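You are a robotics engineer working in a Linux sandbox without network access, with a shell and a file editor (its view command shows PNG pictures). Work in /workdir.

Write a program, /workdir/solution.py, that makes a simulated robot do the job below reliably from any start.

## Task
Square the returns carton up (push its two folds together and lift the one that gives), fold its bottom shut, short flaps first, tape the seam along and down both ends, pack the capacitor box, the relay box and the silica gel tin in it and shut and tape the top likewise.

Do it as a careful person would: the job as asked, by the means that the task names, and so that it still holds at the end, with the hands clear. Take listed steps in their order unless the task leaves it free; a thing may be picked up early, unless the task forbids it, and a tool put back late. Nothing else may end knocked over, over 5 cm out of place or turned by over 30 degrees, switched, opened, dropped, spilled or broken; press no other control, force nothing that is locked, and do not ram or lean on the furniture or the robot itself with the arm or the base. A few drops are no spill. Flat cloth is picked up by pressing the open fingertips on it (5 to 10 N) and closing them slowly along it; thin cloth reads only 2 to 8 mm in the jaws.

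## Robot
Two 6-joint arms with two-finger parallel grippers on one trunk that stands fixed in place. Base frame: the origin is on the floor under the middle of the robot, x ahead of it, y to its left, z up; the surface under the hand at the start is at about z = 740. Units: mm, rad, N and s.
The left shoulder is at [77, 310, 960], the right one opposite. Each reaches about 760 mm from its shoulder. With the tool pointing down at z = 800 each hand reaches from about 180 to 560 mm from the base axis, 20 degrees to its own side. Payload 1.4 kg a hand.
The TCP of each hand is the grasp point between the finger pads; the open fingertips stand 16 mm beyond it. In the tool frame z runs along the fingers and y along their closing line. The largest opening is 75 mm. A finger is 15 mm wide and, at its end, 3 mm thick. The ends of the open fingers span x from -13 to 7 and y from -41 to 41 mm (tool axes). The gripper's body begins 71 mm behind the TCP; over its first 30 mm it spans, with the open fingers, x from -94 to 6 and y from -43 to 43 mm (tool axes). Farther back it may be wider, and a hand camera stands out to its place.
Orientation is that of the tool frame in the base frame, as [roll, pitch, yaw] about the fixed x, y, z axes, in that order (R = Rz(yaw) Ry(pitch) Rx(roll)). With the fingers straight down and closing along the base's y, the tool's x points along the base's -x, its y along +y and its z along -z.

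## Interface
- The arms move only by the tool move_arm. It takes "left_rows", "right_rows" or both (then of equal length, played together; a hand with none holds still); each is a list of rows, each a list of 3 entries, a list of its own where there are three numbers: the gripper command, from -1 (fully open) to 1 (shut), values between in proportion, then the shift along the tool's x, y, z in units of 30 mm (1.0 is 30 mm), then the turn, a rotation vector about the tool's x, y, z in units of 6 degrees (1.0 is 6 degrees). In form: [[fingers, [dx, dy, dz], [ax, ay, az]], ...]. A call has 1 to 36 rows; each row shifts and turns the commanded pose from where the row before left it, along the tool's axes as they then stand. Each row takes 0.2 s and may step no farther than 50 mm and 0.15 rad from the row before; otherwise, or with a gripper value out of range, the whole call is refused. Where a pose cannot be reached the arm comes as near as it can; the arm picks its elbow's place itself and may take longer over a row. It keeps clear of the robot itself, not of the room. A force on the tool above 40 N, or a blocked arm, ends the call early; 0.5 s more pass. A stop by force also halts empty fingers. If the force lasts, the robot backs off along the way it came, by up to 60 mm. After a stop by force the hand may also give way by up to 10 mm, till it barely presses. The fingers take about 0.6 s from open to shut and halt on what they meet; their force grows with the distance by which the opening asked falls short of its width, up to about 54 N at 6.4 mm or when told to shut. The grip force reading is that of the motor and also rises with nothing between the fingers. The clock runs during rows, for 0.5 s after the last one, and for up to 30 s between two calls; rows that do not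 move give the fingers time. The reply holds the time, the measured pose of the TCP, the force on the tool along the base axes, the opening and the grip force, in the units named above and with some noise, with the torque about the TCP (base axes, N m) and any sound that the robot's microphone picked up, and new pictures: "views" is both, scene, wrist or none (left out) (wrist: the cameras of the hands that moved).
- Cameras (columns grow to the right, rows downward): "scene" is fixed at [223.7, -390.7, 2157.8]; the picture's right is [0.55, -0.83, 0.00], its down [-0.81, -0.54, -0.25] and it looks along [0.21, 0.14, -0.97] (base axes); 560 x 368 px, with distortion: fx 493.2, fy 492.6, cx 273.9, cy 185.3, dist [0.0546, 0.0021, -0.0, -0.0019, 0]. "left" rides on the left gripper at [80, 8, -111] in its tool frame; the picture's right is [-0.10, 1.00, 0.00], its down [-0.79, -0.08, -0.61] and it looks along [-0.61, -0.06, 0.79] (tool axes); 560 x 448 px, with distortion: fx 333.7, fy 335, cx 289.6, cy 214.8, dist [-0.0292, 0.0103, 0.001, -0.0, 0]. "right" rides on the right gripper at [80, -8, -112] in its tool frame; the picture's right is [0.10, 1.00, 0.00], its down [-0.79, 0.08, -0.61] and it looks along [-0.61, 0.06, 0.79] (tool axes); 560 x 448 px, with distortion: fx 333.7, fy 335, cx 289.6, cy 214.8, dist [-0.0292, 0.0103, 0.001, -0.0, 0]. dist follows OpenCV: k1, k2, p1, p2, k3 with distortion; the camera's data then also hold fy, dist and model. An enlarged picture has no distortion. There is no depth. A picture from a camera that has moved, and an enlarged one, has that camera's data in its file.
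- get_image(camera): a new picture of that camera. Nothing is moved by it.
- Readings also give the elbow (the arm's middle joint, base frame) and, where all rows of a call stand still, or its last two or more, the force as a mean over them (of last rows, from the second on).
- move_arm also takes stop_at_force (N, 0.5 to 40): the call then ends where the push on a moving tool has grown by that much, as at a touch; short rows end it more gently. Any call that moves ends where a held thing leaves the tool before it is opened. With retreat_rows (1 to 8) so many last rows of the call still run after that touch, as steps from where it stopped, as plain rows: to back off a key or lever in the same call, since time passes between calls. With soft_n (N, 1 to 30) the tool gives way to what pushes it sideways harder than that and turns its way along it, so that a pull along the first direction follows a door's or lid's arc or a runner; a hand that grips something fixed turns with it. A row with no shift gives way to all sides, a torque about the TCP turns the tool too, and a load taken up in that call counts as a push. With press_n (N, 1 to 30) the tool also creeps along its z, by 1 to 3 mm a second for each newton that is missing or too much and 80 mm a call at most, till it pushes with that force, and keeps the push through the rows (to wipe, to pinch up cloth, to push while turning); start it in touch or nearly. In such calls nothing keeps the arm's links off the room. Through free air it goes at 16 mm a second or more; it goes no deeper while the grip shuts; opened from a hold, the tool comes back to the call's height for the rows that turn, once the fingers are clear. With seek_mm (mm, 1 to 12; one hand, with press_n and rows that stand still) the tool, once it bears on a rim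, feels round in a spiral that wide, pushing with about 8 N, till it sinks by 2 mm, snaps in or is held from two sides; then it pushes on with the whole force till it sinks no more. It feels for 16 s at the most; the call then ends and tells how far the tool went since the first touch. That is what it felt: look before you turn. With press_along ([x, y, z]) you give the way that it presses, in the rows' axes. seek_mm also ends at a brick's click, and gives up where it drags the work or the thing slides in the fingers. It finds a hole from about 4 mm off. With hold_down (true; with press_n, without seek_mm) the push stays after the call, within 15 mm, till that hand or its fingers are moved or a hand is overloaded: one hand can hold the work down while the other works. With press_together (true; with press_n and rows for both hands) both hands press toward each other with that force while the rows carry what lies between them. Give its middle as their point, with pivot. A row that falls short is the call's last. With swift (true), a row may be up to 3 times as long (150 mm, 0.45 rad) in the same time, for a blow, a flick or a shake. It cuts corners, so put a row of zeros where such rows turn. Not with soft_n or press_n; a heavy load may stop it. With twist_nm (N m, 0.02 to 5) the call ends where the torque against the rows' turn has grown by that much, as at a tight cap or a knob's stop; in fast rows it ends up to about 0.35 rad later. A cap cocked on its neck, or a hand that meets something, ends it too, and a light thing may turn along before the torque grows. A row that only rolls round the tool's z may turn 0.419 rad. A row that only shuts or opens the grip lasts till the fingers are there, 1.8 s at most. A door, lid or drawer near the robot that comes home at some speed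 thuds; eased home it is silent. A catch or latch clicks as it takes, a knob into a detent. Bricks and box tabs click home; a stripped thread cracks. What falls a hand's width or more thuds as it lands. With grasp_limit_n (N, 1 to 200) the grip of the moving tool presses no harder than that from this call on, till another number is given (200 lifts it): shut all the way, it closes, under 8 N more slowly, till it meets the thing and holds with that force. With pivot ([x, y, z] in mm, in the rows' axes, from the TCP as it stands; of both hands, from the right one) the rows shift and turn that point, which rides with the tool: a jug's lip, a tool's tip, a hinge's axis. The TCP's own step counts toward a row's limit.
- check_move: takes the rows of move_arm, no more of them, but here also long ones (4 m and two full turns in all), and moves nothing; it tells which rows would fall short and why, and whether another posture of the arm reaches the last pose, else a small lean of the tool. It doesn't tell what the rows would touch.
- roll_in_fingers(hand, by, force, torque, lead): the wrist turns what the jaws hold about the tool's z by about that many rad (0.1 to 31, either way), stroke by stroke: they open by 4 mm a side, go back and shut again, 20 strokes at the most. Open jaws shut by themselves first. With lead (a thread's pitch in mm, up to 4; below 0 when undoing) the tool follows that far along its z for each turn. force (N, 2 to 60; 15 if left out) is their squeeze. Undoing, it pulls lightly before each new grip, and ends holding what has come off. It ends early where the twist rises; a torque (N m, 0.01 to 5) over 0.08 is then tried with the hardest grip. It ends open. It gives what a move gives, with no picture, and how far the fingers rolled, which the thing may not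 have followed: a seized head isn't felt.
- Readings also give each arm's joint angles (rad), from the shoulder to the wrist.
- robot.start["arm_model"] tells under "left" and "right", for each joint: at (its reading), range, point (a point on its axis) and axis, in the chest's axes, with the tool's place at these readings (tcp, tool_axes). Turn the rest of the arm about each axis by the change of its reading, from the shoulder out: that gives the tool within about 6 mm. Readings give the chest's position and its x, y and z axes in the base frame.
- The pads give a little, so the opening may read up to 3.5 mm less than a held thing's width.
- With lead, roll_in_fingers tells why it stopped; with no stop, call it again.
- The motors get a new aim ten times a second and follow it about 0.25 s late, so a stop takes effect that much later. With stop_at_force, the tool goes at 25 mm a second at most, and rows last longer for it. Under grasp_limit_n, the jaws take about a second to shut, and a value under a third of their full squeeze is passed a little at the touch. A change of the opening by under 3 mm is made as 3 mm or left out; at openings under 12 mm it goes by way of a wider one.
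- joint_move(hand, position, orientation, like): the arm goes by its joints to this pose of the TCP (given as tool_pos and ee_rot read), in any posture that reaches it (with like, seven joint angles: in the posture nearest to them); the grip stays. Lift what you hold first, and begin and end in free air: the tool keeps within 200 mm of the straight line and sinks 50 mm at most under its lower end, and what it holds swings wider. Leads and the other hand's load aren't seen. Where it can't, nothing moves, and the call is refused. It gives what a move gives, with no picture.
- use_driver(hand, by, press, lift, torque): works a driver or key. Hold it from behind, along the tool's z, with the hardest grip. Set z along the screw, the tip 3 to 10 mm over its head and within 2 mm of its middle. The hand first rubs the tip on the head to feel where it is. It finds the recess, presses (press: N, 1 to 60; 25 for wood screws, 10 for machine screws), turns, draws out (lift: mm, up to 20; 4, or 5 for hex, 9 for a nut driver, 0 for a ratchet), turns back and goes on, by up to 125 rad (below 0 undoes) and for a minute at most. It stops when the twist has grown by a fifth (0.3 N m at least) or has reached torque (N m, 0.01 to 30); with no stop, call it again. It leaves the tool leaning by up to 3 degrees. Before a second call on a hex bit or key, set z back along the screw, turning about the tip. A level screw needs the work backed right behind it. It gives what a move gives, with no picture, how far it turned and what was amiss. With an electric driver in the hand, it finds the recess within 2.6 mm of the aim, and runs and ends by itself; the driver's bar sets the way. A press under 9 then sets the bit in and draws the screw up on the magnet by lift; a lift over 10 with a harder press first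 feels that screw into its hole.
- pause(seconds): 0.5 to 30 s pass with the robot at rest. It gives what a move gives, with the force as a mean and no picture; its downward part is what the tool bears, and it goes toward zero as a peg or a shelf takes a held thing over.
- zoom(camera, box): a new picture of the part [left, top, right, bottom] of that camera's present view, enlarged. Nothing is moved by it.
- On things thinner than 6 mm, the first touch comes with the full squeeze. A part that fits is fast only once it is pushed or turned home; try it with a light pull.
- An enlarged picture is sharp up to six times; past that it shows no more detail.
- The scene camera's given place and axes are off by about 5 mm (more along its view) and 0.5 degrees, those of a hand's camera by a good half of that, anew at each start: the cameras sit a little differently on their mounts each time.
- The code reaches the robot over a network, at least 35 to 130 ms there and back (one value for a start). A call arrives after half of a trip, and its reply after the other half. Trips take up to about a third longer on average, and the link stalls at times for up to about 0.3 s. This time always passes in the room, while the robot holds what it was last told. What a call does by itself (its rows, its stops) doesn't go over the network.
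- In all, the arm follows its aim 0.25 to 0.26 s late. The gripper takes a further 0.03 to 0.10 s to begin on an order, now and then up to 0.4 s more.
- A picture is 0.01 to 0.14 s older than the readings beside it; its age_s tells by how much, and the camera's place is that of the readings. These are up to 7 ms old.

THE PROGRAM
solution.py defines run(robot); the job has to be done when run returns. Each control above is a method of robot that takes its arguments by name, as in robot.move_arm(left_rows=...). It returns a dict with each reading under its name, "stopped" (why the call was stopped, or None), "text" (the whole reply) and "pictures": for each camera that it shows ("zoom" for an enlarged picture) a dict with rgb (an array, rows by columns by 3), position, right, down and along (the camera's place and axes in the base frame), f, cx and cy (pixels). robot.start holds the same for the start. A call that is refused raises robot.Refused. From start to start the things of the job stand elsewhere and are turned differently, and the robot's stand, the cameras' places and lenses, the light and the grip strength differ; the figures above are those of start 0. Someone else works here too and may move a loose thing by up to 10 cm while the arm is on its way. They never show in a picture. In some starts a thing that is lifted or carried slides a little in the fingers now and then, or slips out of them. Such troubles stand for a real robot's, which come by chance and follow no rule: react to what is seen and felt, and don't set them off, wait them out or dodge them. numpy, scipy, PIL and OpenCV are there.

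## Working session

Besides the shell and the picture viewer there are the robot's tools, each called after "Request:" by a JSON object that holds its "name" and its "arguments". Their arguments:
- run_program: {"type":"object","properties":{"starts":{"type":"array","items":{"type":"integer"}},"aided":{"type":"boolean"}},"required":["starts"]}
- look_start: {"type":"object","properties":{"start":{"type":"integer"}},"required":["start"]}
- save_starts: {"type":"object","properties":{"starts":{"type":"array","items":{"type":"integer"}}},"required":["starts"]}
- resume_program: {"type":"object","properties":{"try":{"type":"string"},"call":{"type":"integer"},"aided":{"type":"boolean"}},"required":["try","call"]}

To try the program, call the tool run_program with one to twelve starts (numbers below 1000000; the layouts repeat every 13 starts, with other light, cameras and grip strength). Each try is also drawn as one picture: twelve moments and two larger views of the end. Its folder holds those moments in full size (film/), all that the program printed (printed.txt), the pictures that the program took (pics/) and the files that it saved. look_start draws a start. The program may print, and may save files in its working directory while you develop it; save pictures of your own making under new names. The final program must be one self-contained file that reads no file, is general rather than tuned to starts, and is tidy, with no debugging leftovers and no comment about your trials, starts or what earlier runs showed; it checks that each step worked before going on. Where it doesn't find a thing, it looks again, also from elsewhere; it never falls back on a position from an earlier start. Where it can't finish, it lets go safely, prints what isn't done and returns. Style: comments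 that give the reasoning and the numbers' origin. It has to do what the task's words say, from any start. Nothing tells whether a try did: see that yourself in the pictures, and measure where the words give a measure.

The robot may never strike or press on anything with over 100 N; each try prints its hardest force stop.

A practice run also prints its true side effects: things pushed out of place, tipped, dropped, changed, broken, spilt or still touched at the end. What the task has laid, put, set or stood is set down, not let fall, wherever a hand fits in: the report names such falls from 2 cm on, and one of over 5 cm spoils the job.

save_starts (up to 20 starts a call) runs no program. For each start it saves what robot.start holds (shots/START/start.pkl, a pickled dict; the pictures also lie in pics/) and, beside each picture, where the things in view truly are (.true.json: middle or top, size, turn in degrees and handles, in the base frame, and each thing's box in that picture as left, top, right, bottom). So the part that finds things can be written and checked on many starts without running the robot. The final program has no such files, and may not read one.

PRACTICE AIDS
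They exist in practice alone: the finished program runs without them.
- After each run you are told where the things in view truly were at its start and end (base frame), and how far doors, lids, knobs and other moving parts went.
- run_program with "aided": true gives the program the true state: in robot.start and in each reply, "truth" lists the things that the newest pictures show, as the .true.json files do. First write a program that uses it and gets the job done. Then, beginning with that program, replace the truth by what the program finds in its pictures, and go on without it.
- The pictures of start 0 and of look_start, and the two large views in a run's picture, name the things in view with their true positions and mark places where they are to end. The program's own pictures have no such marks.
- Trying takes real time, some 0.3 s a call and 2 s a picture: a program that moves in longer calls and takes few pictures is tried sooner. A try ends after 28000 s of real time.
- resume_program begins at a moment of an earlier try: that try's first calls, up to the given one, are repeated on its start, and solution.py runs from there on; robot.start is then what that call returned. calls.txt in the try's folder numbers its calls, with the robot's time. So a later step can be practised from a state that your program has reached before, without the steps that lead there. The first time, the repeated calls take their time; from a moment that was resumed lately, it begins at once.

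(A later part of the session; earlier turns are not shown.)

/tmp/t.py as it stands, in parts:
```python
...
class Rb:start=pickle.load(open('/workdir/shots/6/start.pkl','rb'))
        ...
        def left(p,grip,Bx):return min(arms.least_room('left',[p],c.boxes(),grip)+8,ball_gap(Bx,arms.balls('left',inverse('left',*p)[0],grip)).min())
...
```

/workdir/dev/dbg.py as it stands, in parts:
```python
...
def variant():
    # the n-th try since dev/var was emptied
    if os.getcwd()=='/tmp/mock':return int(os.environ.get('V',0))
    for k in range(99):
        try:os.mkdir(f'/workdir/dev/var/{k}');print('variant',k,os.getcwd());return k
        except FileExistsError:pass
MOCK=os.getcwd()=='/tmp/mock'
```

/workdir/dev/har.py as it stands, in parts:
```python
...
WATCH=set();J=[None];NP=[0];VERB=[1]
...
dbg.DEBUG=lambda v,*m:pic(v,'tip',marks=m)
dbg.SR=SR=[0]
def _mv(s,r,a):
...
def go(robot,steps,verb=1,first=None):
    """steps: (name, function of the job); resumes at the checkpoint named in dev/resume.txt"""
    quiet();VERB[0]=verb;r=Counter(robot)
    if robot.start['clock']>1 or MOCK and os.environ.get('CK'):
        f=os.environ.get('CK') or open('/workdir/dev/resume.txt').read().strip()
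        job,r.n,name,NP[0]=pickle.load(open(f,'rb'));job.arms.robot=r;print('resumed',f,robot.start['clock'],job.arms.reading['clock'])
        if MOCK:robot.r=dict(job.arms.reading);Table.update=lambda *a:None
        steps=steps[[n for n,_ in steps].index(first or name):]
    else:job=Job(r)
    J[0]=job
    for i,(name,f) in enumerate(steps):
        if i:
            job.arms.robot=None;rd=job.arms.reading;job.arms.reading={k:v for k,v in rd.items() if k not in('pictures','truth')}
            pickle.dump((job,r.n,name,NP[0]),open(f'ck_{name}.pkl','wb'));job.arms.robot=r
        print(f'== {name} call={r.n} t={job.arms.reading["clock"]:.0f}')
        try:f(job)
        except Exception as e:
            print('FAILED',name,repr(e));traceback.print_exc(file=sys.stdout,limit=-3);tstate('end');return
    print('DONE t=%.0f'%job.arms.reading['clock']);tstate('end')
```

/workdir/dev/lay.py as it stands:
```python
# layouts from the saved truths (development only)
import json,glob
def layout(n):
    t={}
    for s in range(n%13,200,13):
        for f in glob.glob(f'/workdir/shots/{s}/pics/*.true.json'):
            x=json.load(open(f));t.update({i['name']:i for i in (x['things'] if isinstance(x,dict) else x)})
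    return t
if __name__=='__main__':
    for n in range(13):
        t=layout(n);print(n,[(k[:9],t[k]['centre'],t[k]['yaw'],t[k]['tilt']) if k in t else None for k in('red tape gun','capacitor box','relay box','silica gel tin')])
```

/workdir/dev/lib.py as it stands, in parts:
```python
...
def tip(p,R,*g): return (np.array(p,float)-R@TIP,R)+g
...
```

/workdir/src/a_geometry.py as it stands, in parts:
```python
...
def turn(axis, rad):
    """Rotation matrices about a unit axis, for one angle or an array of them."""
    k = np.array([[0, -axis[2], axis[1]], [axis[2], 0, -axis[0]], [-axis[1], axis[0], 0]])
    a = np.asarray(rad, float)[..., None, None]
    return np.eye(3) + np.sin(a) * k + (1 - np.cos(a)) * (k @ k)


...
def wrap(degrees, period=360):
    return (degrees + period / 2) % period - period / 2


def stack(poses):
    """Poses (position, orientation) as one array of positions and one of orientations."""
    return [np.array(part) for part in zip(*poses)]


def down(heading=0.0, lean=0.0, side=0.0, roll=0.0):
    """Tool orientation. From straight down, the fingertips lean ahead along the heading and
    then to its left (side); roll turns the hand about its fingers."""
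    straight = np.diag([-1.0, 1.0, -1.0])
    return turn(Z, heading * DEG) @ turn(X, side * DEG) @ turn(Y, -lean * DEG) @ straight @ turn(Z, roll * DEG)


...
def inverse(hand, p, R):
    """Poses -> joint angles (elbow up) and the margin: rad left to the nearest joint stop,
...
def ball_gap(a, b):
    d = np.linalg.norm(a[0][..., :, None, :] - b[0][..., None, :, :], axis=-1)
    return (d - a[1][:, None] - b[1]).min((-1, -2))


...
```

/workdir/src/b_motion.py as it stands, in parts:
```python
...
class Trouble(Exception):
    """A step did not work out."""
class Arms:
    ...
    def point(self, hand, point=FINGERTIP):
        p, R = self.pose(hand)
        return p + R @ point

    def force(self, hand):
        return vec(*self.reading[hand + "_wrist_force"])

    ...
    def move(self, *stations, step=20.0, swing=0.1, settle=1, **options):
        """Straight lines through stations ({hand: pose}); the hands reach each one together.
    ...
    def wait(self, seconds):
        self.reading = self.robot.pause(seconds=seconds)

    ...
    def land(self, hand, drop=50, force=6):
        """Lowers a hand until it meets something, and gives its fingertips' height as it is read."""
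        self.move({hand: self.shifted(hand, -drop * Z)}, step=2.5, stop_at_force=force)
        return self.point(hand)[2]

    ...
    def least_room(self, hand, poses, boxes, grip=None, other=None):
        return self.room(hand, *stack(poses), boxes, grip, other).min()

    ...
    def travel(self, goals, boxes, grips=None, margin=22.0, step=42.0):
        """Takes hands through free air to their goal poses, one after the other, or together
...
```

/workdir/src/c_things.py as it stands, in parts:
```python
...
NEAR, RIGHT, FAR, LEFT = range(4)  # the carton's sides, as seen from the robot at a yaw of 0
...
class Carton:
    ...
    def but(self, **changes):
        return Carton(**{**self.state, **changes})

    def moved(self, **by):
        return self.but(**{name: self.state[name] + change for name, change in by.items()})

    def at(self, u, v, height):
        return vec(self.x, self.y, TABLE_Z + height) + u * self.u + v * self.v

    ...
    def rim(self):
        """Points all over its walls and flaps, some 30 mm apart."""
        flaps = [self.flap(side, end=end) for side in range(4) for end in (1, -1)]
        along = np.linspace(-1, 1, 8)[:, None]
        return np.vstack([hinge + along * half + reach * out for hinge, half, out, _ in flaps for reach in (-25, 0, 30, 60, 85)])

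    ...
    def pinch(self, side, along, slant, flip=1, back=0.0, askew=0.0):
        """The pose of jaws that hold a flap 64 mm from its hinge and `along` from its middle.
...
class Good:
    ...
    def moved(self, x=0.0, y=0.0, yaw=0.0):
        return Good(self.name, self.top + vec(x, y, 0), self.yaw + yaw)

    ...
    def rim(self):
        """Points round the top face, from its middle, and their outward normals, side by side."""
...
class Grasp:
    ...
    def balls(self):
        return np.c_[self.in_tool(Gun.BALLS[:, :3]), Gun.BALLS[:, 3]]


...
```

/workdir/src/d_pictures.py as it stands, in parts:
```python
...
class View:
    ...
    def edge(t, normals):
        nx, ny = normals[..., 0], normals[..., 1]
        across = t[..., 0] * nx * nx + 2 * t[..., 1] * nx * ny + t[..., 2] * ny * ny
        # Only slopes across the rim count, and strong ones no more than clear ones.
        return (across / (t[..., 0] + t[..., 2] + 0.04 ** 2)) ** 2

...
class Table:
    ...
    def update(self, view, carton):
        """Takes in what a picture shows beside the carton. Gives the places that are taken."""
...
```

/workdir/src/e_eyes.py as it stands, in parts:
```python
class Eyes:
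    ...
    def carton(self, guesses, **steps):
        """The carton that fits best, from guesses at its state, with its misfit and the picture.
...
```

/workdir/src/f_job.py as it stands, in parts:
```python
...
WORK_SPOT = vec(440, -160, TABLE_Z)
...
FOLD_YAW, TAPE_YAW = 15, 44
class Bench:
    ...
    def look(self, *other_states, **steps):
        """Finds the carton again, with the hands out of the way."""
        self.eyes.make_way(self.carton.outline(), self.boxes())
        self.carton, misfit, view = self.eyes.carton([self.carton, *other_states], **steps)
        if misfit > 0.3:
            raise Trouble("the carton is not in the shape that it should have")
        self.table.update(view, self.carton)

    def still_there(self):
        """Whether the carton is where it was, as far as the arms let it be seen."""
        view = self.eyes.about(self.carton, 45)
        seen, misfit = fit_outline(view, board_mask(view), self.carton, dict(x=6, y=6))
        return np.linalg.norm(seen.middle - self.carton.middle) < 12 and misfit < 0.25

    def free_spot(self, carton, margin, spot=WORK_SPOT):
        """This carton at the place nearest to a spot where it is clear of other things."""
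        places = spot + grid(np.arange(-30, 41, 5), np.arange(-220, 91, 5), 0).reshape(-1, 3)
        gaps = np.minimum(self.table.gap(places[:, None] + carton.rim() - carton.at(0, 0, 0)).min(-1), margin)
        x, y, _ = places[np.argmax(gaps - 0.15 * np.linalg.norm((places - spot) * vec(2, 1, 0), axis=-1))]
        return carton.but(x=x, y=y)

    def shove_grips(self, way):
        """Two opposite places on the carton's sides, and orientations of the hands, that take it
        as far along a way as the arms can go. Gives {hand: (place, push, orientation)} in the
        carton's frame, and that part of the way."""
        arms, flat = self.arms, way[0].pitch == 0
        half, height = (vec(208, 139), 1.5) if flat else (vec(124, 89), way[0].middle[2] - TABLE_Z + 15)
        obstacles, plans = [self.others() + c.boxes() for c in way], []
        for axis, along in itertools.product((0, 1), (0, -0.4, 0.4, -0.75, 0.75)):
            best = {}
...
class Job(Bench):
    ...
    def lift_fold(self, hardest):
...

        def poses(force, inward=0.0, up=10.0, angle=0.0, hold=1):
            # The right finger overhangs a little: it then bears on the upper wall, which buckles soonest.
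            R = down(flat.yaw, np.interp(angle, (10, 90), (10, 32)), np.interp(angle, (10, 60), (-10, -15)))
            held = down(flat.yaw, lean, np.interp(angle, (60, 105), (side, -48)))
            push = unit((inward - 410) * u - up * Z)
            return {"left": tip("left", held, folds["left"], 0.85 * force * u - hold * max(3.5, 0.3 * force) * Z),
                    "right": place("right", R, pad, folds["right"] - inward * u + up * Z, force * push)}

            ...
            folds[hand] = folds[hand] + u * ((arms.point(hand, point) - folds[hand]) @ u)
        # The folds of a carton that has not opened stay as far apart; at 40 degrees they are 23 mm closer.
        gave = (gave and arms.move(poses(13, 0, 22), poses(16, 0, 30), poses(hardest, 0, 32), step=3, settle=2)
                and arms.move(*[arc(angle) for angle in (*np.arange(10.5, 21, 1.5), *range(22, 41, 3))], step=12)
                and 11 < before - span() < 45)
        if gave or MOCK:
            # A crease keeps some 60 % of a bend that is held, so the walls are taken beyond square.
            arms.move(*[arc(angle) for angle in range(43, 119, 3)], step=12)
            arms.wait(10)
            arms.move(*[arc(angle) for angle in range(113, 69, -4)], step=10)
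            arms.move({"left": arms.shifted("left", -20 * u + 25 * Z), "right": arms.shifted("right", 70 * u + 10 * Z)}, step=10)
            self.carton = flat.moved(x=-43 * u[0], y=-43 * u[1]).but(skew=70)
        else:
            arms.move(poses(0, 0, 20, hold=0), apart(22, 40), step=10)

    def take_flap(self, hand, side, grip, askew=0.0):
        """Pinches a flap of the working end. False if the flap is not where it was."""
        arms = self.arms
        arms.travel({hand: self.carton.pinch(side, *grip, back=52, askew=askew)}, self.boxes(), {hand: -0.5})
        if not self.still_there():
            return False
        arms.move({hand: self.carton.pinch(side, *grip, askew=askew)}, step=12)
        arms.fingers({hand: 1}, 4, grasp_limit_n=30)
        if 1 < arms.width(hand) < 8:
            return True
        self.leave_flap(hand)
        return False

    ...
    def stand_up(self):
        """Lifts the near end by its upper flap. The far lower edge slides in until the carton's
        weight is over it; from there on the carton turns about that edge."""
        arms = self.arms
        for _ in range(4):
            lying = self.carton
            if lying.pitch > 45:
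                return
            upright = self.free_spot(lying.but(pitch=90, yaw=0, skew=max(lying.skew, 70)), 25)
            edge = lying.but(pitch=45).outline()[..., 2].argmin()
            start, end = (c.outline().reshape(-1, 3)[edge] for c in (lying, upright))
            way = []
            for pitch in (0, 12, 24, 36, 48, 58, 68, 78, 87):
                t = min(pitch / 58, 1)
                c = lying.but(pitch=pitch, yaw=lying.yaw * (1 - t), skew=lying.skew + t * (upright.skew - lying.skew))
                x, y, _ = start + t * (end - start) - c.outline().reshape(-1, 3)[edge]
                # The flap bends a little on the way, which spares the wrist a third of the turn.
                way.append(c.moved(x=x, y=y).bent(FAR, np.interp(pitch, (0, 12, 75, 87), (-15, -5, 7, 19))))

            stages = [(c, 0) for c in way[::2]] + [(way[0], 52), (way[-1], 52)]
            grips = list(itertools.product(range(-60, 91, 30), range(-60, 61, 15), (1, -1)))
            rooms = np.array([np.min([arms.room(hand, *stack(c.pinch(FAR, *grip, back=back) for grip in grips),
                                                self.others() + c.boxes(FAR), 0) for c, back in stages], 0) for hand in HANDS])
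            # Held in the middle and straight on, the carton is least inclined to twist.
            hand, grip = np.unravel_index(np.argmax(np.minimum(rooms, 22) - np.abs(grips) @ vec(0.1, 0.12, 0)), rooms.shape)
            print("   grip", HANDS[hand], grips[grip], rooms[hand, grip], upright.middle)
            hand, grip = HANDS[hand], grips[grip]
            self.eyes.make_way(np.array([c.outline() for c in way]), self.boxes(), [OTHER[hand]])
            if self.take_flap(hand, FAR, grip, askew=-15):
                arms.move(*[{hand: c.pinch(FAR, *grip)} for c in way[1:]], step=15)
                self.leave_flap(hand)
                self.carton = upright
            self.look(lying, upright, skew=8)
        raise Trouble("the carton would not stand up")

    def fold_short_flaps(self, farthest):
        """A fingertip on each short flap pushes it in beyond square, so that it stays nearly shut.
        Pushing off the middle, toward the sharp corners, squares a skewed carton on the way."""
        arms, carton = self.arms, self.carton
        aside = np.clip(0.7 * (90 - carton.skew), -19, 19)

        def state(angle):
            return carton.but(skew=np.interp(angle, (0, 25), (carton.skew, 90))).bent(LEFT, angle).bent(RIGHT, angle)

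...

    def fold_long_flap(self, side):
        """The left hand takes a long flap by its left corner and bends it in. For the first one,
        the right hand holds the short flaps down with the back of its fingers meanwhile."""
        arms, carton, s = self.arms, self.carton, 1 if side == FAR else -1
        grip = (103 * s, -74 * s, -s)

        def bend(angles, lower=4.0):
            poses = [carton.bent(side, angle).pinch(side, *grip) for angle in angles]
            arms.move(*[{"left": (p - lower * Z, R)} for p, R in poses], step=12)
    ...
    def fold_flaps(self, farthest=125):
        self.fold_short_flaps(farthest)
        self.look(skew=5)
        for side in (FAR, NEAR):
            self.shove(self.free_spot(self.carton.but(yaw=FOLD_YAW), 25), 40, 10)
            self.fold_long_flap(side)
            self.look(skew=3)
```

```bash
cd /workdir; python3 - <<'E'
s=open('src/f_job.py').read()
a=s.index('    def shove_grips');b=s.index('    def take_flap')
new='''    def shove_grips(self, way, tried):
        """Two opposite places on the carton's sides, and orientations of the hands, that take it
        as far along a way as the arms can go. Gives {hand: (place, push, orientation)} in the
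        carton's frame, and that part of the way. Places that were tried in vain count for less."""
        arms, flat = self.arms, way[0].pitch == 0
        half, height = (vec(208, 139), 1.5) if flat else (vec(124, 89), way[0].middle[2] - TABLE_Z + 15)
        stages = [(way[0], 22), *((c, 0) for c in way)]
        obstacles, plans = [self.others() + c.boxes() for c, _ in stages], []
        for axis, along in itertools.product((0, 1), (0, -0.4, 0.4, -0.75, 0.75)):
            best = {}
            for hand, sign in itertools.product(HANDS, (-1, 1)):
                push = sign * np.eye(3)[axis]
                where = -push * half[axis] + along * half[1 - axis] * np.eye(3)[1 - axis] + height * Z
                # The fingers slant in toward a wall, so that only their tips touch it.
                R = np.array([turn(np.cross(push, Z), slant * DEG) @ turn(push, lean * DEG) @ down(heading)
                              for slant in ((-8, 12, 35) if flat else (22, 38, 55))
                              for lean in (-25, 0, 25) for heading in range(0, 360, 45)])
                room, score = np.full(len(R), 16.0), np.zeros(len(R))
                for done, ((c, out), boxes) in enumerate(zip(stages, obstacles)):
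                    # Beside the flat carton the fingertip comes down on the table, which has to be bare there.
                    if flat and self.table.gap(c.at(*(where - max(out, 8) * push))) < 12:
                        break
                    on = room > 4
                    tool = c.frame @ R[on]
                    p = c.at(*(where - out * push)) + 8 * Z - tool @ FINGERTIP
                    room[on] = np.minimum(room[on], arms.room(hand, p, tool, boxes, 1))
                    score = np.where(room > 4, done + room / 20, score)
                # A finger's flat side bears on the carton better than its edge.
                pick = np.argmax(score - 0.15 * np.abs(R[:, :, 0] @ push) * (score > 0))
                best[hand, sign] = score[pick], (where, push, R[pick])
            for sign in (-1, 1):
                (a, left), (b, right) = best["left", sign], best["right", -sign]
                grips, part = dict(left=left, right=right), way[:int(min(a, b))]
                if len(part) > 1 and ball_gap(*(
                        arms.balls(h, inverse(h, *stack(tip(h, c.frame @ R, c.at(*where)) for c in part))[0], 1)
                        for h, (where, _, R) in grips.items())).min() > 25:
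                    vain = sum(np.allclose(left[0], where) for where in tried)
                    plans.append((min(a, b) * 0.4 ** vain - 0.2 * abs(along), grips, part))
        return max(plans, key=lambda plan: plan[0], default=(0, None, []))[1:]

    def plan_shove(self, goal, tried):
        """Goes straight for the goal; where that gets nowhere, only slides or only turns."""
        now = self.carton
        for slide, spin in ((1, 1), (1, 0), (0, 1)):
            x, y, yaw = slide * (goal.x - now.x), slide * (goal.y - now.y), spin * wrap(goal.yaw - now.yaw)
            length = np.hypot(x, y) + 4 * abs(yaw)
            way = [now.moved(x=t * x, y=t * y, yaw=t * yaw) for t in np.linspace(0, 1, 2 + int(length / 35))]
            tightest = min(self.table.gap(now.rim()).min(), 0) - 8
            grips, way = self.shove_grips([*itertools.takewhile(lambda c: self.table.gap(c.rim()).min() > tightest, way)], tried)
            if way and length > 8:
                return grips, way
        raise Trouble("the hands cannot get at the carton to shift it")

    def slide(self, grips, way):
        """Takes the carton along a way between two fingertips, which press it with 7.5 N."""
        arms, start = self.arms, way[0]
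        flat, extra = start.pitch == 0, {hand: 0 * Z for hand in HANDS}

        def poses(c, out=0.0, up=0.0, force=0.0):
            return {h: tip(h, c.frame @ R, c.at(*(where - out * push)) + extra[h] + up * Z, force * c.frame @ push)
                    for h, (where, push, R) in grips.items()}

        arms.travel(poses(start, 20, 22 * flat), self.boxes(), dict(left=1, right=1))
        if not self.still_there():
            return
        for hand in HANDS if flat else ():
            extra[hand] = (arms.land(hand) - TABLE_Z) * Z
        arms.move(poses(start, 18), poses(start, 4), poses(start, force=7.5), step=6, settle=3)
        if MOCK or all(arms.force(h) @ start.frame @ push < -3 for h, (_, push, _) in grips.items()):
            # Lifted a little, the fingertips don't drag on the mat.
            offsets = {h: arms.point(h) + 3 * flat * Z - start.at(*where) for h, (where, _, _) in grips.items()}
            for self.carton in (*way, way[-1]):
                across = self.carton.frame @ grips["left"][1]
                if not arms.move(poses(self.carton, force=7.5), step=10, swing=0.05):
                    break
                # The soft arms trail by a centimetre or two; that is made up for, but not against each other.
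                short = {h: self.carton.at(*grips[h][0]) + offsets[h] - arms.point(h) for h in HANDS}
                for hand in HANDS:
                    change = short[hand] + across * (across @ (short[OTHER[hand]] - short[hand])) / 2
                    extra[hand] = np.clip(extra[hand] + 0.6 * change, -30, 30)
            arms.move(poses(self.carton, force=7.5), step=5)
        arms.move(poses(self.carton, 10), poses(self.carton, 24, 30 * flat), step=8)

    def shove(self, goal, will_do):
        """Slides the carton toward a goal, in as many goes as it takes until its place will do."""
        tried = []
        while not will_do(self.carton):
            if len(tried) > 5:
                raise Trouble("the carton could not be brought to where the hands can work on it")
            before = self.carton
            grips, way = self.plan_shove(goal, tried)
            self.slide(grips, way)
            self.look()
            if self.carton.off(way[-1]) > 0.6 * before.off(way[-1]):
                tried.append(grips["left"][0])

    def bring(self, yaw, near, spot=WORK_SPOT):
        goal = self.free_spot(self.carton.but(yaw=yaw), 25, spot)
        self.shove(goal, lambda carton: carton.off(goal) < near)


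class Job(Bench):
    """The steps of the job."""

    def square_up(self):
        for hardest in (27, 30, 30, 31):
            self.shove(self.opening_spot(), lambda flat: self.opening_room(flat)[0] > 7)
            flat = self.carton
            self.lift_fold(hardest)
            self.look(flat, skew=8)
            if self.carton.skew > 35:
                return
            self.carton = self.eyes.flat()[0]
        raise Trouble("the carton's fold did not give")

    def opening_room(self, flat):
        """The room for opening the flat carton where it lies, and the left hand's lean and slant."""
        arms, others = self.arms, self.others()
        landings = np.array([flat.at(u, 0, 0) for u in (-235, -215, 215, 235)])
        bare = min(self.table.gap(landings).min() - 8, self.table.gap(flat.rim()).min() + 12)
        if bare < 5 or abs(flat.yaw - 5) > 27:
            return min(bare, 0), None
        right = arms.least_room("right", [tip("right", down(flat.yaw, lean, side), flat.at(u, 0, height)) for u, height, lean, side in (
            (230, 10, 10, -10), (140, 20, 10, -10), (110, 140, 24, -15), (-50, 145, 32, -15))], others, 1)
        ways = list(itertools.product((5, 15, 25, 35), (-33, -42)))
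        rooms = np.min([arms.room("left", *stack(tip("left", down(flat.yaw, lean, min(side, slant)), flat.at(u, 0, 8))
                                                for lean, side in ways), others, 1)
                        for u, slant in ((-232, 0), (-135, 0), (-215, -48))], 0)
        best = np.argmax(np.minimum(rooms, 16))
        return min(bare, right, rooms[best]), ways[best]

    def opening_spot(self):
        """The place nearest to the work spot where the flat carton can be opened with room to spare."""
        spots = [self.carton.but(x=x, y=y, yaw=yaw) for x in range(340, 501, 20) for y in range(-400, -99, 20) for yaw in (-8, 2, 12, 22)]
        spots.sort(key=lambda flat: np.linalg.norm(flat.at(-40, 0, 0) - WORK_SPOT) + abs(flat.yaw - 5))
        best = -np.inf, None
        for flat in spots:
            best = max(best, (self.opening_room(flat)[0], flat), key=lambda spot: spot[0])
            if best[0] > 16:
                break
        return best[1]

    def lift_fold(self, hardest):
        """The left fingertip stands against the left fold. The right one pushes the other fold toward
        it and lifts. The walls buckle under some 20 N, and that fold swings up on its 170 mm wall."""
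        arms, flat, u = self.arms, self.carton, self.carton.u
        pad = vec(-3, 5, 6)
        folds = {"left": flat.at(-208, 0, 1), "right": flat.at(205, 0, 0)}
        lean, side = self.opening_room(flat)[1]
'''
old=s[a:b]
rest=old[old.index('''
        def poses(force, inward'''):]
s=s[:a]+new+rest.replace("arms.wait(10)","[arms.wait(20) for _ in range(HOLD[0])]")+s[b:]
s=s.replace("self.shove(self.free_spot(self.carton.but(yaw=FOLD_YAW), 25), 40, 10)","self.bring(FOLD_YAW, 45)")
s=s.replace("lying.but(pitch=90, yaw=0, skew=max(lying.skew, 70))","lying.but(pitch=90, yaw=FOLD_YAW, skew=max(lying.skew, 70))")
s=s.replace("yaw=lying.yaw * (1 - t), skew","yaw=lying.yaw + t * (FOLD_YAW - lying.yaw), skew")
s=s.replace('''                arms.move(*[{hand: c.pinch(FAR, *grip)} for c in way[1:]], step=15)
''','''                # Carried a little high, the lower edge slides without catching on the mat.
                poses = [c.pinch(FAR, *grip) for c in (*way[1:], way[-1])]
                arms.move(*[{hand: (p + up * Z, R)} for (p, R), up in zip(poses, (3, 8, 12, 12, 12, 12, 10, 6, 0))], step=15)
''')
open('src/f_job.py','w').write(s)
s=open('src/c_things.py').read()
s=s.replace('''    def at(self, u, v, height):''','''    def off(self, other):
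        """How far it is from another pose, with a degree of yaw counted as 4 mm."""
        return np.linalg.norm([self.x - other.x, self.y - other.y, 4 * wrap(self.yaw - other.yaw)])

    def at(self, u, v, height):''')
open('src/c_things.py','w').write(s)
s=open('dev/har.py').read()
s=s.replace("dbg.SR=SR=[0]","dbg.HOLD=HOLD=[1]")
open('dev/har.py','w').write(s)
E
cat > solution.py <<'E'
import sys; sys.path.insert(0,'/workdir/dev')
from har import *
def rep(j): pass
def run(robot):
    HOLD[0]=(2,4,3,1)[variant()%4];print('HOLD',HOLD)
    WATCH.update(['fold_short_flaps','bend','fold_long_flap'])
    go(robot,[('survey',Job.survey),('square',Job.square_up),('stand',Job.stand_up),('fold',rep)])
E
export OMP_NUM_THREADS=1 OPENBLAS_NUM_THREADS=1; for s in 6 4; do python3 dev/mock.py $s; cut -c1-120 /tmp/mock/out.txt | grep -a "shove \|look\|FAIL\|DONE\|grip"; done
```

```text
HOLD [2]
WARN hits left -7 ball 15 row 0 of 21   after    rim v009_rim sil(
mock end == fold call=47 t=94
  shove C(500,-100,y12,p0,s2) -> C(500,-100,y12,p0,s2) [(array([-208.,  -56.,    2.]), array([-0.1,  0. , -1. ])), (arra
  look t=40 C(500,-100,y12,p0,s2)
  look t=74 C(491,-58,y12,p0,s70)
   grip right (0, 0, 1) 12.343249893134498 [ 470. -110.  876.]
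  look t=94 C(470,-110,y15,p90,s70)
DONE t=94
HOLD [2]
mock end == fold call=52 t=100
  shove C(380,-380,y12,p0,s2) -> C(380,-380,y12,p0,s2) [(array([-208.,   56.,    2.]), array([ 0.5,  0.4, -0.7])), (arra
  look t=43 C(380,-380,y12,p0,s2)
  look t=78 C(371,-338,y12,p0,s70)
   grip right (0, 0, -1) 20.42443194412693 [ 430. -270.  876.]
  look t=100 C(430,-270,y15,p90,s70)
DONE t=100
```

```bash
cd /workdir; rm -rf dev/var/*; echo ok
```

```text
ok
```

Request:
{"name": "run_program", "arguments": {"starts": [6,16,17,25], "aided": true}}

```text
start 6: the program ran to its end; ended at 238 s after 60 calls; force stops 0; side effects: none; picture: runs/059_start6/film.png
truly, at the start (base frame, mm): returns carton middle [491.0, -7.0, 742.0], turned -85.0 degrees; capacitor box middle [599.0, 328.0, 769.0], turned -21.0 degrees; returns carton inside top [446.0, -11.0, 828.0], turned -85.0 degrees; relay box middle [494.0, 263.0, 766.0], turned -79.0 degrees; silica gel tin middle [611.0, 190.0, 769.0], turned -178.0 degrees; returns carton front bottom flap middle [397.0, -15.0, 742.0], turned to 0.0 degrees (shut 90.0, open 0.0); returns carton left bottom flap middle [398.0, 21.0, 749.0], turned to 0.0 degrees (shut 90.0, open 0.0); returns carton back bottom flap middle [412.0, -184.0, 752.0], turned to 0.0 degrees (shut 90.0, open 0.0); returns carton left wall middle [488.0, 28.0, 749.0], turned to 2.0 degrees (shut 90.0, open 0.0); returns carton back wall middle [505.0, -176.0, 752.0], turned to 178.0 degrees (shut 90.0, open 0.0); returns carton left top flap middle [578.0, 36.0, 749.0], turned to 0.0 degrees (shut 90.0, open 0.0); returns carton front top flap middle [584.0, 1.0, 742.0], turned to 0.0 degrees (shut 90.0, open 0.0); returns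 board middle [492.0, 263.0, 744.0], turned -79.0 degrees; returns carton back top flap middle [599.0, -168.0, 752.0], turned to 0.0 degrees (shut 90.0, open 0.0)
truly, at the end (base frame, mm): returns carton middle [322.0, -176.0, 876.0], turned -76.0 degrees; capacitor box middle [599.0, 328.0, 769.0], turned -21.0 degrees; returns carton inside top [407.0, -155.0, 921.0], turned -76.0 degrees; relay box middle [494.0, 263.0, 766.0], turned -79.0 degrees; silica gel tin middle [611.0, 190.0, 769.0], turned -178.0 degrees; returns carton right bottom flap middle [437.0, -300.0, 966.0], turned to -1.4 degrees (shut 90.0, open 0.0); returns carton right wall middle [438.0, -299.0, 876.0], turned to 73.0 degrees (shut 90.0, open 0.0); returns carton front bottom flap middle [323.0, -176.0, 970.0], turned to 0.2 degrees (shut 90.0, open 0.0); returns carton right top flap middle [438.0, -298.0, 787.0], turned to 0.2 degrees (shut 90.0, open 0.0); returns carton back bottom flap middle [495.0, -184.0, 970.0], turned to 0.5 degrees (shut 90.0, open 0.0); returns carton left bottom flap middle [381.0, -62.0, 966.0], turned to 0.1 degrees (shut 90.0, open 0.0); returns carton front top flap middle [323.0, -176.0, 783.0], turned to 1.4 degrees (shut 90.0, open 0.0); returns carton back wall middle [496.0, -184.0, 876.0], turned to 107.0 degrees (shut 90.0, open 0.0); returns carton left wall middle [381.0, -62.0, 876.0], turned to 73.0 degrees (shut 90.0, open 0.0); red tape gun middle [496.0, -468.0, 769.0], turned -12.0 degrees; returns board middle [492.0, 263.0, 744.0], turned -79.0 degrees
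truly, parts that move: returns carton front bottom flap turns from 90 (shut) to 0 (open) degrees: 0 at the start, 0 to 0.2 on the way, 0.2 at the end; returns carton left bottom flap turns from 90 (shut) to 0 (open) degrees: 0 at the start, 0 to 0.3 on the way, 0.1 at the end; returns carton back bottom flap turns from 90 (shut) to 0 (open) degrees: 0 at the start, -10.2 to 13.8 on the way, 0.5 at the end; returns carton left wall turns from 90 (shut) to 0 (open) degrees: 2 at the start, 2 to 120.4 on the way, 73 at the end; returns carton back wall turns from 90 (shut) to 0 (open) degrees: 178 at the start, 59.6 to 178 on the way, 107 at the end; returns carton left top flap turns from 90 (shut) to 0 (open) degrees: 0 at the start, 0 to 0 on the way, 0 at the end; returns carton front top flap turns from 90 (shut) to 0 (open) degrees: 0 at the start, 0 to 6 on the way, 1.4 at the end; returns carton back top flap turns from 90 (shut) to 0 (open) degrees: 0 at the start, 0 to 0 on the way, 0 at the end
variant 2 /workdir/runs/059_start6
HOLD [3]

start 16: the program ran to its end; ended at 170 s after 59 calls; force stops 0; side effects: none; picture: runs/059_start16/film.png
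truly, at the start (base frame, mm): returns carton middle [476.0, -154.0, 742.0], turned -54.0 degrees; capacitor box middle [585.0, 170.0, 769.0], turned 16.0 degrees; returns carton inside top [440.0, -180.0, 828.0], turned -54.0 degrees; relay box middle [505.0, 101.0, 766.0], turned -76.0 degrees; silica gel tin middle [374.0, 95.0, 771.0], turned 38.0 degrees; returns carton left bottom flap middle [383.0, -178.0, 749.0], turned to 0.0 degrees (shut 90.0, open 0.0); returns carton front bottom flap middle [400.0, -209.0, 742.0], turned to 0.0 degrees (shut 90.0, open 0.0); returns carton left wall middle [456.0, -126.0, 749.0], turned to 2.0 degrees (shut 90.0, open 0.0); returns carton back bottom flap middle [500.0, -347.0, 752.0], turned to 0.0 degrees (shut 90.0, open 0.0); returns carton left top flap middle [529.0, -73.0, 749.0], turned to 0.0 degrees (shut 90.0, open 0.0); returns carton front top flap middle [552.0, -99.0, 742.0], turned to 0.0 degrees (shut 90.0, open 0.0); returns carton back wall middle [576.0, -292.0, 752.0], turned to 178.0 degrees (shut 90.0, open 0.0)
truly, at the end (base frame, mm): returns carton middle [328.0, -177.0, 876.0], turned -76.0 degrees; capacitor box middle [585.0, 171.0, 769.0], turned 15.0 degrees; returns carton inside top [412.0, -156.0, 921.0], turned -76.0 degrees; relay box middle [505.0, 102.0, 766.0], turned -77.0 degrees; silica gel tin middle [373.0, 97.0, 771.0], turned 38.0 degrees; returns carton right bottom flap middle [444.0, -299.0, 966.0], turned to -1.0 degrees (shut 90.0, open 0.0); returns carton right wall middle [444.0, -299.0, 876.0], turned to 73.2 degrees (shut 90.0, open 0.0); returns carton front bottom flap middle [328.0, -177.0, 970.0], turned to 0.2 degrees (shut 90.0, open 0.0); returns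 carton right top flap middle [444.0, -299.0, 787.0], turned to 0.0 degrees (shut 90.0, open 0.0); returns carton back bottom flap middle [501.0, -184.0, 970.0], turned to 1.3 degrees (shut 90.0, open 0.0); returns carton left bottom flap middle [386.0, -62.0, 966.0], turned to 0.0 degrees (shut 90.0, open 0.0); returns carton front top flap middle [329.0, -177.0, 783.0], turned to 1.6 degrees (shut 90.0, open 0.0); returns carton back wall middle [502.0, -184.0, 876.0], turned to 106.8 degrees (shut 90.0, open 0.0); returns carton left wall middle [386.0, -62.0, 876.0], turned to 73.2 degrees (shut 90.0, open 0.0); returns board middle [503.0, 102.0, 744.0], turned -77.0 degrees; returns carton back top flap middle [502.0, -184.0, 783.0], turned to -0.1 degrees (shut 90.0, open 0.0)
truly, parts that move: returns carton left bottom flap turns from 90 (shut) to 0 (open) degrees: 0 at the start, 0 to 0 on the way, 0 at the end; returns carton front bottom flap turns from 90 (shut) to 0 (open) degrees: 0 at the start, 0 to 0.2 on the way, 0.2 at the end; returns carton left wall turns from 90 (shut) to 0 (open) degrees: 2 at the start, 2 to 120.5 on the way, 73.2 at the end; returns carton back bottom flap turns from 90 (shut) to 0 (open) degrees: 0 at the start, -9.6 to 11.9 on the way, 1.3 at the end; returns carton left top flap turns from 90 (shut) to 0 (open) degrees: 0 at the start, 0 to 0 on the way, 0 at the end; returns carton front top flap turns from 90 (shut) to 0 (open) degrees: 0 at the start, 0 to 6.9 on the way, 1.6 at the end; returns carton back wall turns from 90 (shut) to 0 (open) degrees: 178 at the start, 59.5 to 178 on the way, 106.8 at the end; returns carton back top flap turns from 90 (shut) to 0 (open) degrees: 0 at the start, -0.1 to 0 on the way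, -0.1 at the end
variant 3 /workdir/runs/059_start16
HOLD [1]

start 17: the program ran to its end; ended at 214 s after 90 calls; force stops 0; side effects: none; picture: runs/059_start17/film.png
truly, at the start (base frame, mm): returns carton middle [429.0, -274.0, 742.0], turned -98.0 degrees; capacitor box middle [499.0, -38.0, 769.0], turned -115.0 degrees; returns carton inside top [385.0, -268.0, 828.0], turned -98.0 degrees; relay box middle [448.0, 64.0, 766.0], turned -110.0 degrees; silica gel tin middle [293.0, 137.0, 763.0], turned 147.0 degrees; returns carton left bottom flap middle [345.0, -227.0, 749.0], turned to 0.0 degrees (shut 90.0, open 0.0); returns carton front bottom flap middle [336.0, -261.0, 742.0], turned to 0.0 degrees (shut 90.0, open 0.0); returns carton left wall middle [434.0, -239.0, 749.0], turned to 2.0 degrees (shut 90.0, open 0.0); returns carton back bottom flap middle [312.0, -429.0, 752.0], turned to 0.0 degrees (shut 90.0, open 0.0); returns carton back wall middle [405.0, -442.0, 752.0], turned to 178.0 degrees (shut 90.0, open 0.0); returns carton left top flap middle [523.0, -252.0, 749.0], turned to 0.0 degrees (shut 90.0, open 0.0); returns carton front top flap middle [522.0, -288.0, 742.0], turned to 0.0 degrees (shut 90.0, open 0.0); returns carton back top flap middle [498.0, -456.0, 752.0], turned to 0.0 degrees (shut 90.0, open 0.0); returns board middle [446.0, 65.0, 744.0], turned -110.0 degrees
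truly, at the end (base frame, mm): returns carton middle [391.0, -196.0, 742.0], turned -89.0 degrees; capacitor box middle [502.0, -38.0, 769.0], turned -113.0 degrees; returns carton inside top [346.0, -197.0, 829.0], turned -89.0 degrees; relay box middle [448.0, 64.0, 766.0], turned -110.0 degrees; silica gel tin middle [293.0, 137.0, 763.0], turned 147.0 degrees; returns board middle [446.0, 65.0, 744.0], turned -110.0 degrees; returns carton back bottom flap middle [300.0, -367.0, 751.0], turned to 0.4 degrees (shut 90.0, open 0.0); red tape gun middle [442.0, -699.0, 769.0], turned 9.0 degrees
truly, parts that move: returns carton left bottom flap turns from 90 (shut) to 0 (open) degrees: 0 at the start, 0 to 0.4 on the way, 0.3 at the end; returns carton front bottom flap turns from 90 (shut) to 0 (open) degrees: 0 at the start, 0 to 0.2 on the way, -0 at the end; returns carton left wall turns from 90 (shut) to 0 (open) degrees: 2 at the start, 2 to 2 on the way, 2 at the end; returns carton back bottom flap turns from 90 (shut) to 0 (open) degrees: 0 at the start, 0 to 0.4 on the way, 0.4 at the end; returns carton back wall turns from 90 (shut) to 0 (open) degrees: 178 at the start, 178 to 178 on the way, 178 at the end; returns carton left top flap turns from 90 (shut) to 0 (open) degrees: 0 at the start, 0 to 0.4 on the way, 0.3 at the end; returns carton front top flap turns from 90 (shut) to 0 (open) degrees: 0 at the start, 0 to 0.2 on the way, -0 at the end; returns carton back top flap turns from 90 (shut) to 0 (open) degrees: 0 at the start, 0 to 0 on the way, 0 at the end
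variant 1 /workdir/runs/059_start17
HOLD [4]

start 25: the program ran to its end; ended at 208 s after 54 calls; force stops 1, the hardest at 43 N; side effects: none; picture: runs/059_start25/film.png
truly, at the start (base frame, mm): capacitor box middle [714.0, 235.0, 765.0], turned -141.0 degrees; returns carton inside top [435.0, -142.0, 828.0], turned -91.0 degrees; relay box middle [562.0, 145.0, 766.0], turned -66.0 degrees; silica gel tin middle [528.0, 26.0, 768.0], turned 131.0 degrees; returns carton front bottom flap middle [386.0, -141.0, 742.0], turned to 0.0 degrees (shut 90.0, open 0.0); returns carton left bottom flap middle [390.0, -106.0, 749.0], turned to 0.0 degrees (shut 90.0, open 0.0); returns carton back bottom flap middle [384.0, -311.0, 752.0], turned to 0.0 degrees (shut 90.0, open 0.0); returns carton left wall middle [480.0, -107.0, 749.0], turned to 2.0 degrees (shut 90.0, open 0.0); returns carton back wall middle [478.0, -312.0, 752.0], turned to 178.0 degrees (shut 90.0, open 0.0); returns carton left top flap middle [570.0, -108.0, 749.0], turned to 0.0 degrees (shut 90.0, open 0.0); returns carton front top flap middle [573.0, -143.0, 742.0], turned to 0.0 degrees (shut 90.0, open 0.0); returns carton back top flap middle [571.0, -313.0, 752.0], turned to 0.0 degrees (shut 90.0, open 0.0)
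truly, at the end (base frame, mm): returns carton middle [334.0, -162.0, 876.0], turned -74.0 degrees; capacitor box middle [714.0, 235.0, 765.0], turned -141.0 degrees; returns carton inside top [417.0, -138.0, 921.0], turned -74.0 degrees; relay box middle [562.0, 145.0, 766.0], turned -66.0 degrees; silica gel tin middle [528.0, 27.0, 769.0], turned 132.0 degrees; returns carton right bottom flap middle [452.0, -286.0, 966.0], turned to -1.4 degrees (shut 90.0, open 0.0); returns carton right wall middle [453.0, -285.0, 876.0], turned to 69.8 degrees (shut 90.0, open 0.0); returns carton front bottom flap middle [334.0, -162.0, 970.0], turned to 0.4 degrees (shut 90.0, open 0.0); returns carton right top flap middle [453.0, -285.0, 787.0], turned to -0.0 degrees (shut 90.0, open 0.0); returns carton left bottom flap middle [388.0, -50.0, 966.0], turned to 0.0 degrees (shut 90.0, open 0.0); returns carton back bottom flap middle [506.0, -174.0, 970.0], turned to 1.3 degrees (shut 90.0, open 0.0); returns carton front top flap middle [335.0, -161.0, 783.0], turned to 1.2 degrees (shut 90.0, open 0.0); returns carton back wall middle [507.0, -174.0, 876.0], turned to 110.2 degrees (shut 90.0, open 0.0); returns carton left wall middle [388.0, -50.0, 876.0], turned to 69.8 degrees (shut 90.0, open 0.0); returns board middle [560.0, 144.0, 744.0], turned -66.0 degrees; returns carton back top flap middle [507.0, -174.0, 783.0], turned to 0.1 degrees (shut 90.0, open 0.0)
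truly, parts that move: returns carton front bottom flap turns from 90 (shut) to 0 (open) degrees: 0 at the start, 0 to 0.4 on the way, 0.4 at the end; returns carton left bottom flap turns from 90 (shut) to 0 (open) degrees: 0 at the start, 0 to 0 on the way, 0 at the end; returns carton back bottom flap turns from 90 (shut) to 0 (open) degrees: 0 at the start, -10.8 to 12.2 on the way, 1.3 at the end; returns carton left wall turns from 90 (shut) to 0 (open) degrees: 2 at the start, 2 to 121.5 on the way, 69.8 at the end; returns carton back wall turns from 90 (shut) to 0 (open) degrees: 178 at the start, 58.5 to 178 on the way, 110.2 at the end; returns carton left top flap turns from 90 (shut) to 0 (open) degrees: 0 at the start, -0.1 to 0 on the way, -0.1 at the end; returns carton front top flap turns from 90 (shut) to 0 (open) degrees: 0 at the start, 0 to 6.8 on the way, 1.2 at the end; returns carton back top flap turns from 90 (shut) to 0 (open) degrees: 0 at the start, 0 to 0.1 on the way, 0.1 at the end
variant 0 /workdir/runs/059_start25
HOLD [2]
```

```bash
cd /workdir; grep -av "fit v\|rim v" runs/059_start25/out.txt | sed -n 5,22p | cut -c1-150; echo; grep -av "fit v\|rim v" runs/059_start17/out.txt | sed -n 5,48p | cut -c1-150
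```

```text
  land:88 STOP t=39 | r [ 470 -463  745] e=[0 0 0] F=[-1  1  2]
   | stopped in row 7 (left hand): the force on the tool passed its limit at 43 N (the readings are from after the stop); the commanded pose is now th
  lift_fold:242 STOP t=41 | l [475  -7 745] e=[0 0 0] F=[-2  1  1] | r [ 470 -444  746] e=[0 0 0] F=[-2  0  0]
  lift_fold:258 t=43 | l [477  15 783] e=[ 0  0 -3] F=[ 2 -1  0] | r [ 470 -467  785] e=[ 0  0 -1] F=[ 5 -1  0]
  look t=46 C(472,-226,y-1,p0,s7)
   T 
  land:88 STOP t=60 | l [474   1 745] e=[0 0 0] F=[0 2 2]
  land:88 STOP t=63 | r [ 474 -459  745] e=[0 0 0] F=[-1  0  0]
  lift_fold:242 t=67 | l [473 -20 746] e=[12 19 -6] F=[ 0 10  5] | r [ 479 -435  746] e=[  5 -32   4] F=[ -2 -10   0]
  lift_fold:247 t=73 | l [470 -25 746] e=[ 36  47 -20] F=[ 2 25 11] | r [ 489 -424  768] e=[ 15 -87   0] F=[  1 -27   2]
  lift_fold:248 t=78 | l [474 -18 744] e=[ 8 11 -1] F=[-5 10  8] | r [ 478 -396  850] e=[  4 -20   6] F=[ 3 -6  3]
  lift_fold:252 t=84 | l [474 -17 744] e=[5 4 3] F=[-4  9  7] | r [ 476 -188  890] e=[ 0 -9  3] F=[ 0 -4  0]
  lift_fold:254 t=130 | l [474 -21 745] e=[5 2 3] F=[0 3 2] | r [ 476 -305  901] e=[0 0 1] F=[-1  0  0]
  lift_fold:255 t=132 | l [471  -2 768] e=[2 0 1] F=[ 0 -1 -1] | r [ 473 -375  909] e=[-2  0 -1] F=[1 0 0]
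  look t=134 C(470,-181,y1,p0,s68)
   T  [ 477 -146  742] y0 t0 mid=[ 477. -178.] LW=68
== stand call=40 t=134
   grip right (0, -15, 1) 25.339410848293042 [ 440. -160.  876.]

  land:88 STOP t=46 | l [ 443 -126  752] e=[0 0 0] F=[0 0 2]
  land:88 STOP t=49 | r [ 379 -575  742] e=[0 0 0] F=[1 0 2]
  slide:135 t=52 | l [ 430 -153  755] e=[ 0 16 -6] F=[-3  8  2] | r [ 384 -552  741] e=[ -2 -19   2] F=[-2 -7  3]
  slide:141 t=53 | l [ 431 -153  755] e=[ 0 16 -6] F=[-1  6  0] | r [ 384 -552  741] e=[ -2 -19   2] F=[-2 -7  3]
  slide:141 t=55 | l [ 408 -141  756] e=[-1 17 -7] F=[3 1 0] | r [ 390 -542  742] e=[  3 -18   0] F=[-2 -3  0]
  slide:141 t=56 | l [ 385 -129  755] e=[-4 18 -9] F=[ 2  3 -1] | r [ 389 -530  742] e=[  3 -16   0] F=[ 1 -5 -1]
  slide:141 t=58 | l [ 363 -118  756] e=[ -5  19 -10] F=[ 1  2 -1] | r [ 391 -520  743] e=[  5 -14  -1] F=[ 1 -6 -1]
  slide:141 t=58 | l [ 362 -119  757] e=[ -5  20 -10] F=[ 0  4 -1] | r [ 391 -521  744] e=[  5 -13  -1] F=[-1 -4  0]
  slide:148 t=59 | l [ 362 -120  758] e=[ -4  20 -10] F=[ 0  3 -2] | r [ 391 -521  744] e=[  4 -13   0] F=[ 0 -3 -2]
  slide:149 t=62 | l [372 -93 789] e=[ 1  0 -1] F=[ 1 -2  1] | r [ 385 -557  778] e=[-1 -1 -1] F=[0 1 0]
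  look t=65 C(382,-310,y3,p0,s2)
   T  [ 383 -231  742] y3 t0 mid=[ 387. -316.]
  shove C(380,-320,y2,p0,s2) -> C(380,-320,y2,p0,s2) [(array([-208.,    0.,    2.]), array([ 0.2,  0.4, -0.9])), (array([208.,   0.,   2.]), array([ 0
  land:88 STOP t=77 | l [371 -83 751] e=[0 0 0] F=[0 0 1]
  land:88 STOP t=80 | r [ 394 -538  742] e=[0 0 0] F=[-1  0  1]
  slide:135 t=83 | l [ 368 -110  755] e=[ 0 15 -6] F=[-1  5  1] | r [ 393 -512  741] e=[  1 -18   2] F=[-2 -4  2]
  slide:141 t=84 | l [ 368 -110  755] e=[ 0 15 -6] F=[-2  5  1] | r [ 393 -512  741] e=[  1 -18   2] F=[-2 -5  1]
  slide:141 t=85 | l [ 366 -115  754] e=[-2 20 -8] F=[-1  9  2] | r [ 391 -517  741] e=[  3 -13   1] F=[ 0 -3  0]
  slide:141 t=86 | l [ 367 -119  756] e=[-3 19 -8] F=[-2  6  0] | r [ 390 -521  742] e=[  3 -14   0] F=[-1 -4 -1]
  slide:148 t=87 | l [ 368 -120  757] e=[-3 19 -8] F=[-3  5  0] | r [ 390 -522  743] e=[  4 -14  -1] F=[ 0 -6 -1]
  slide:149 t=90 | l [375 -92 786] e=[ 0  0 -1] F=[ 2 -1 -2] | r [ 385 -556  776] e=[-1  0 -2] F=[ 0  0 -1]
  look t=93 C(380,-308,y3,p0,s2)
   T  [ 381 -229  742] y3 t0 mid=[ 385. -314.]
  shove C(380,-320,y2,p0,s2) -> C(380,-320,y2,p0,s2) [(array([-208.,  -56.,    2.]), array([ 0.2,  0. , -1. ])), (array([208., -56.,   2.]), array([ 0
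  land:88 STOP t=104 | l [314 -84 744] e=[0 0 0] F=[0 1 0]
  land:88 STOP t=107 | r [ 333 -538  742] e=[0 0 0] F=[0 0 3]
  slide:135 t=110 | l [ 311 -112  750] e=[-2 12 -4] F=[-1  5  0] | r [ 337 -512  741] e=[  1 -16   2] F=[-1 -4  2]
  slide:141 t=111 | l [ 311 -112  750] e=[-2 12 -4] F=[-1  4  0] | r [ 337 -512  741] e=[  1 -16   2] F=[-1 -5  2]
  slide:141 t=112 | l [ 311 -118  752] e=[-3 16 -4] F=[-1  5 -1] | r [ 336 -518  742] e=[  4 -11   1] F=[-1 -3  0]
  slide:141 t=113 | l [ 312 -121  752] e=[-4 16 -5] F=[-3  9  0] | r [ 335 -522  742] e=[  4 -12  -1] F=[ 1 -3 -1]
  slide:148 t=114 | l [ 313 -122  753] e=[-4 16 -5] F=[-2  5  0] | r [ 334 -523  743] e=[  5 -12  -1] F=[ 2 -4 -2]
  slide:149 t=117 | l [320 -95 779] e=[ 1 -1  0] F=[ 1 -2 -2] | r [ 330 -557  777] e=[ 1  1 -1] F=[ 0  1 -1]
  look t=120 C(382,-307,y1,p0,s2)
   T  [ 386 -227  742] y1 t0 mid=[ 387. -312.]
  shove C(380,-320,y2,p0,s2) -> C(380,-320,y2,p0,s2) [(array([-208.,   56.,    2.]), array([ 0.5,  0.4, -0.7])), (array([208.,  56.,   2.]), array([ 0
  land:88 STOP t=132 | l [435 -77 754] e=[0 0 0] F=[-1  0 -1]
  land:88 STOP t=135 | r [ 443 -531  742] e=[0 0 0] F=[ 2 -1  2]
  slide:135 t=138 | l [ 426 -121  765] e=[0 0 1] F=[0 1 1] | r [ 445 -504  741] e=[  1 -15   2] F=[ 2 -5  5]
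  slide:149 t=140 | l [434 -74 785] e=[ 0 -1  0] F=[ 1 -2 -1] | r [ 442 -536  770] e=[-1  1 -4] F=[2 0 0]
  look t=145 C(381,-289,y2,p0,s2)
   T  [ 383 -210  742] y2 t0 mid=[ 386. -295.]
  shove C(380,-320,y2,p0,s2) -> C(380,-320,y2,p0,s2) [(array([-208., -104.,    2.]), array([ 0.5, -0.4, -0.7])), (array([ 208., -104.,    2.]), array(
  land:88 STOP t=157 | l [266 -65 744] e=[0 0 0] F=[0 1 0]
  land:88 STOP t=160 | r [ 285 -521  742] e=[0 0 0] F=[1 0 1]
```

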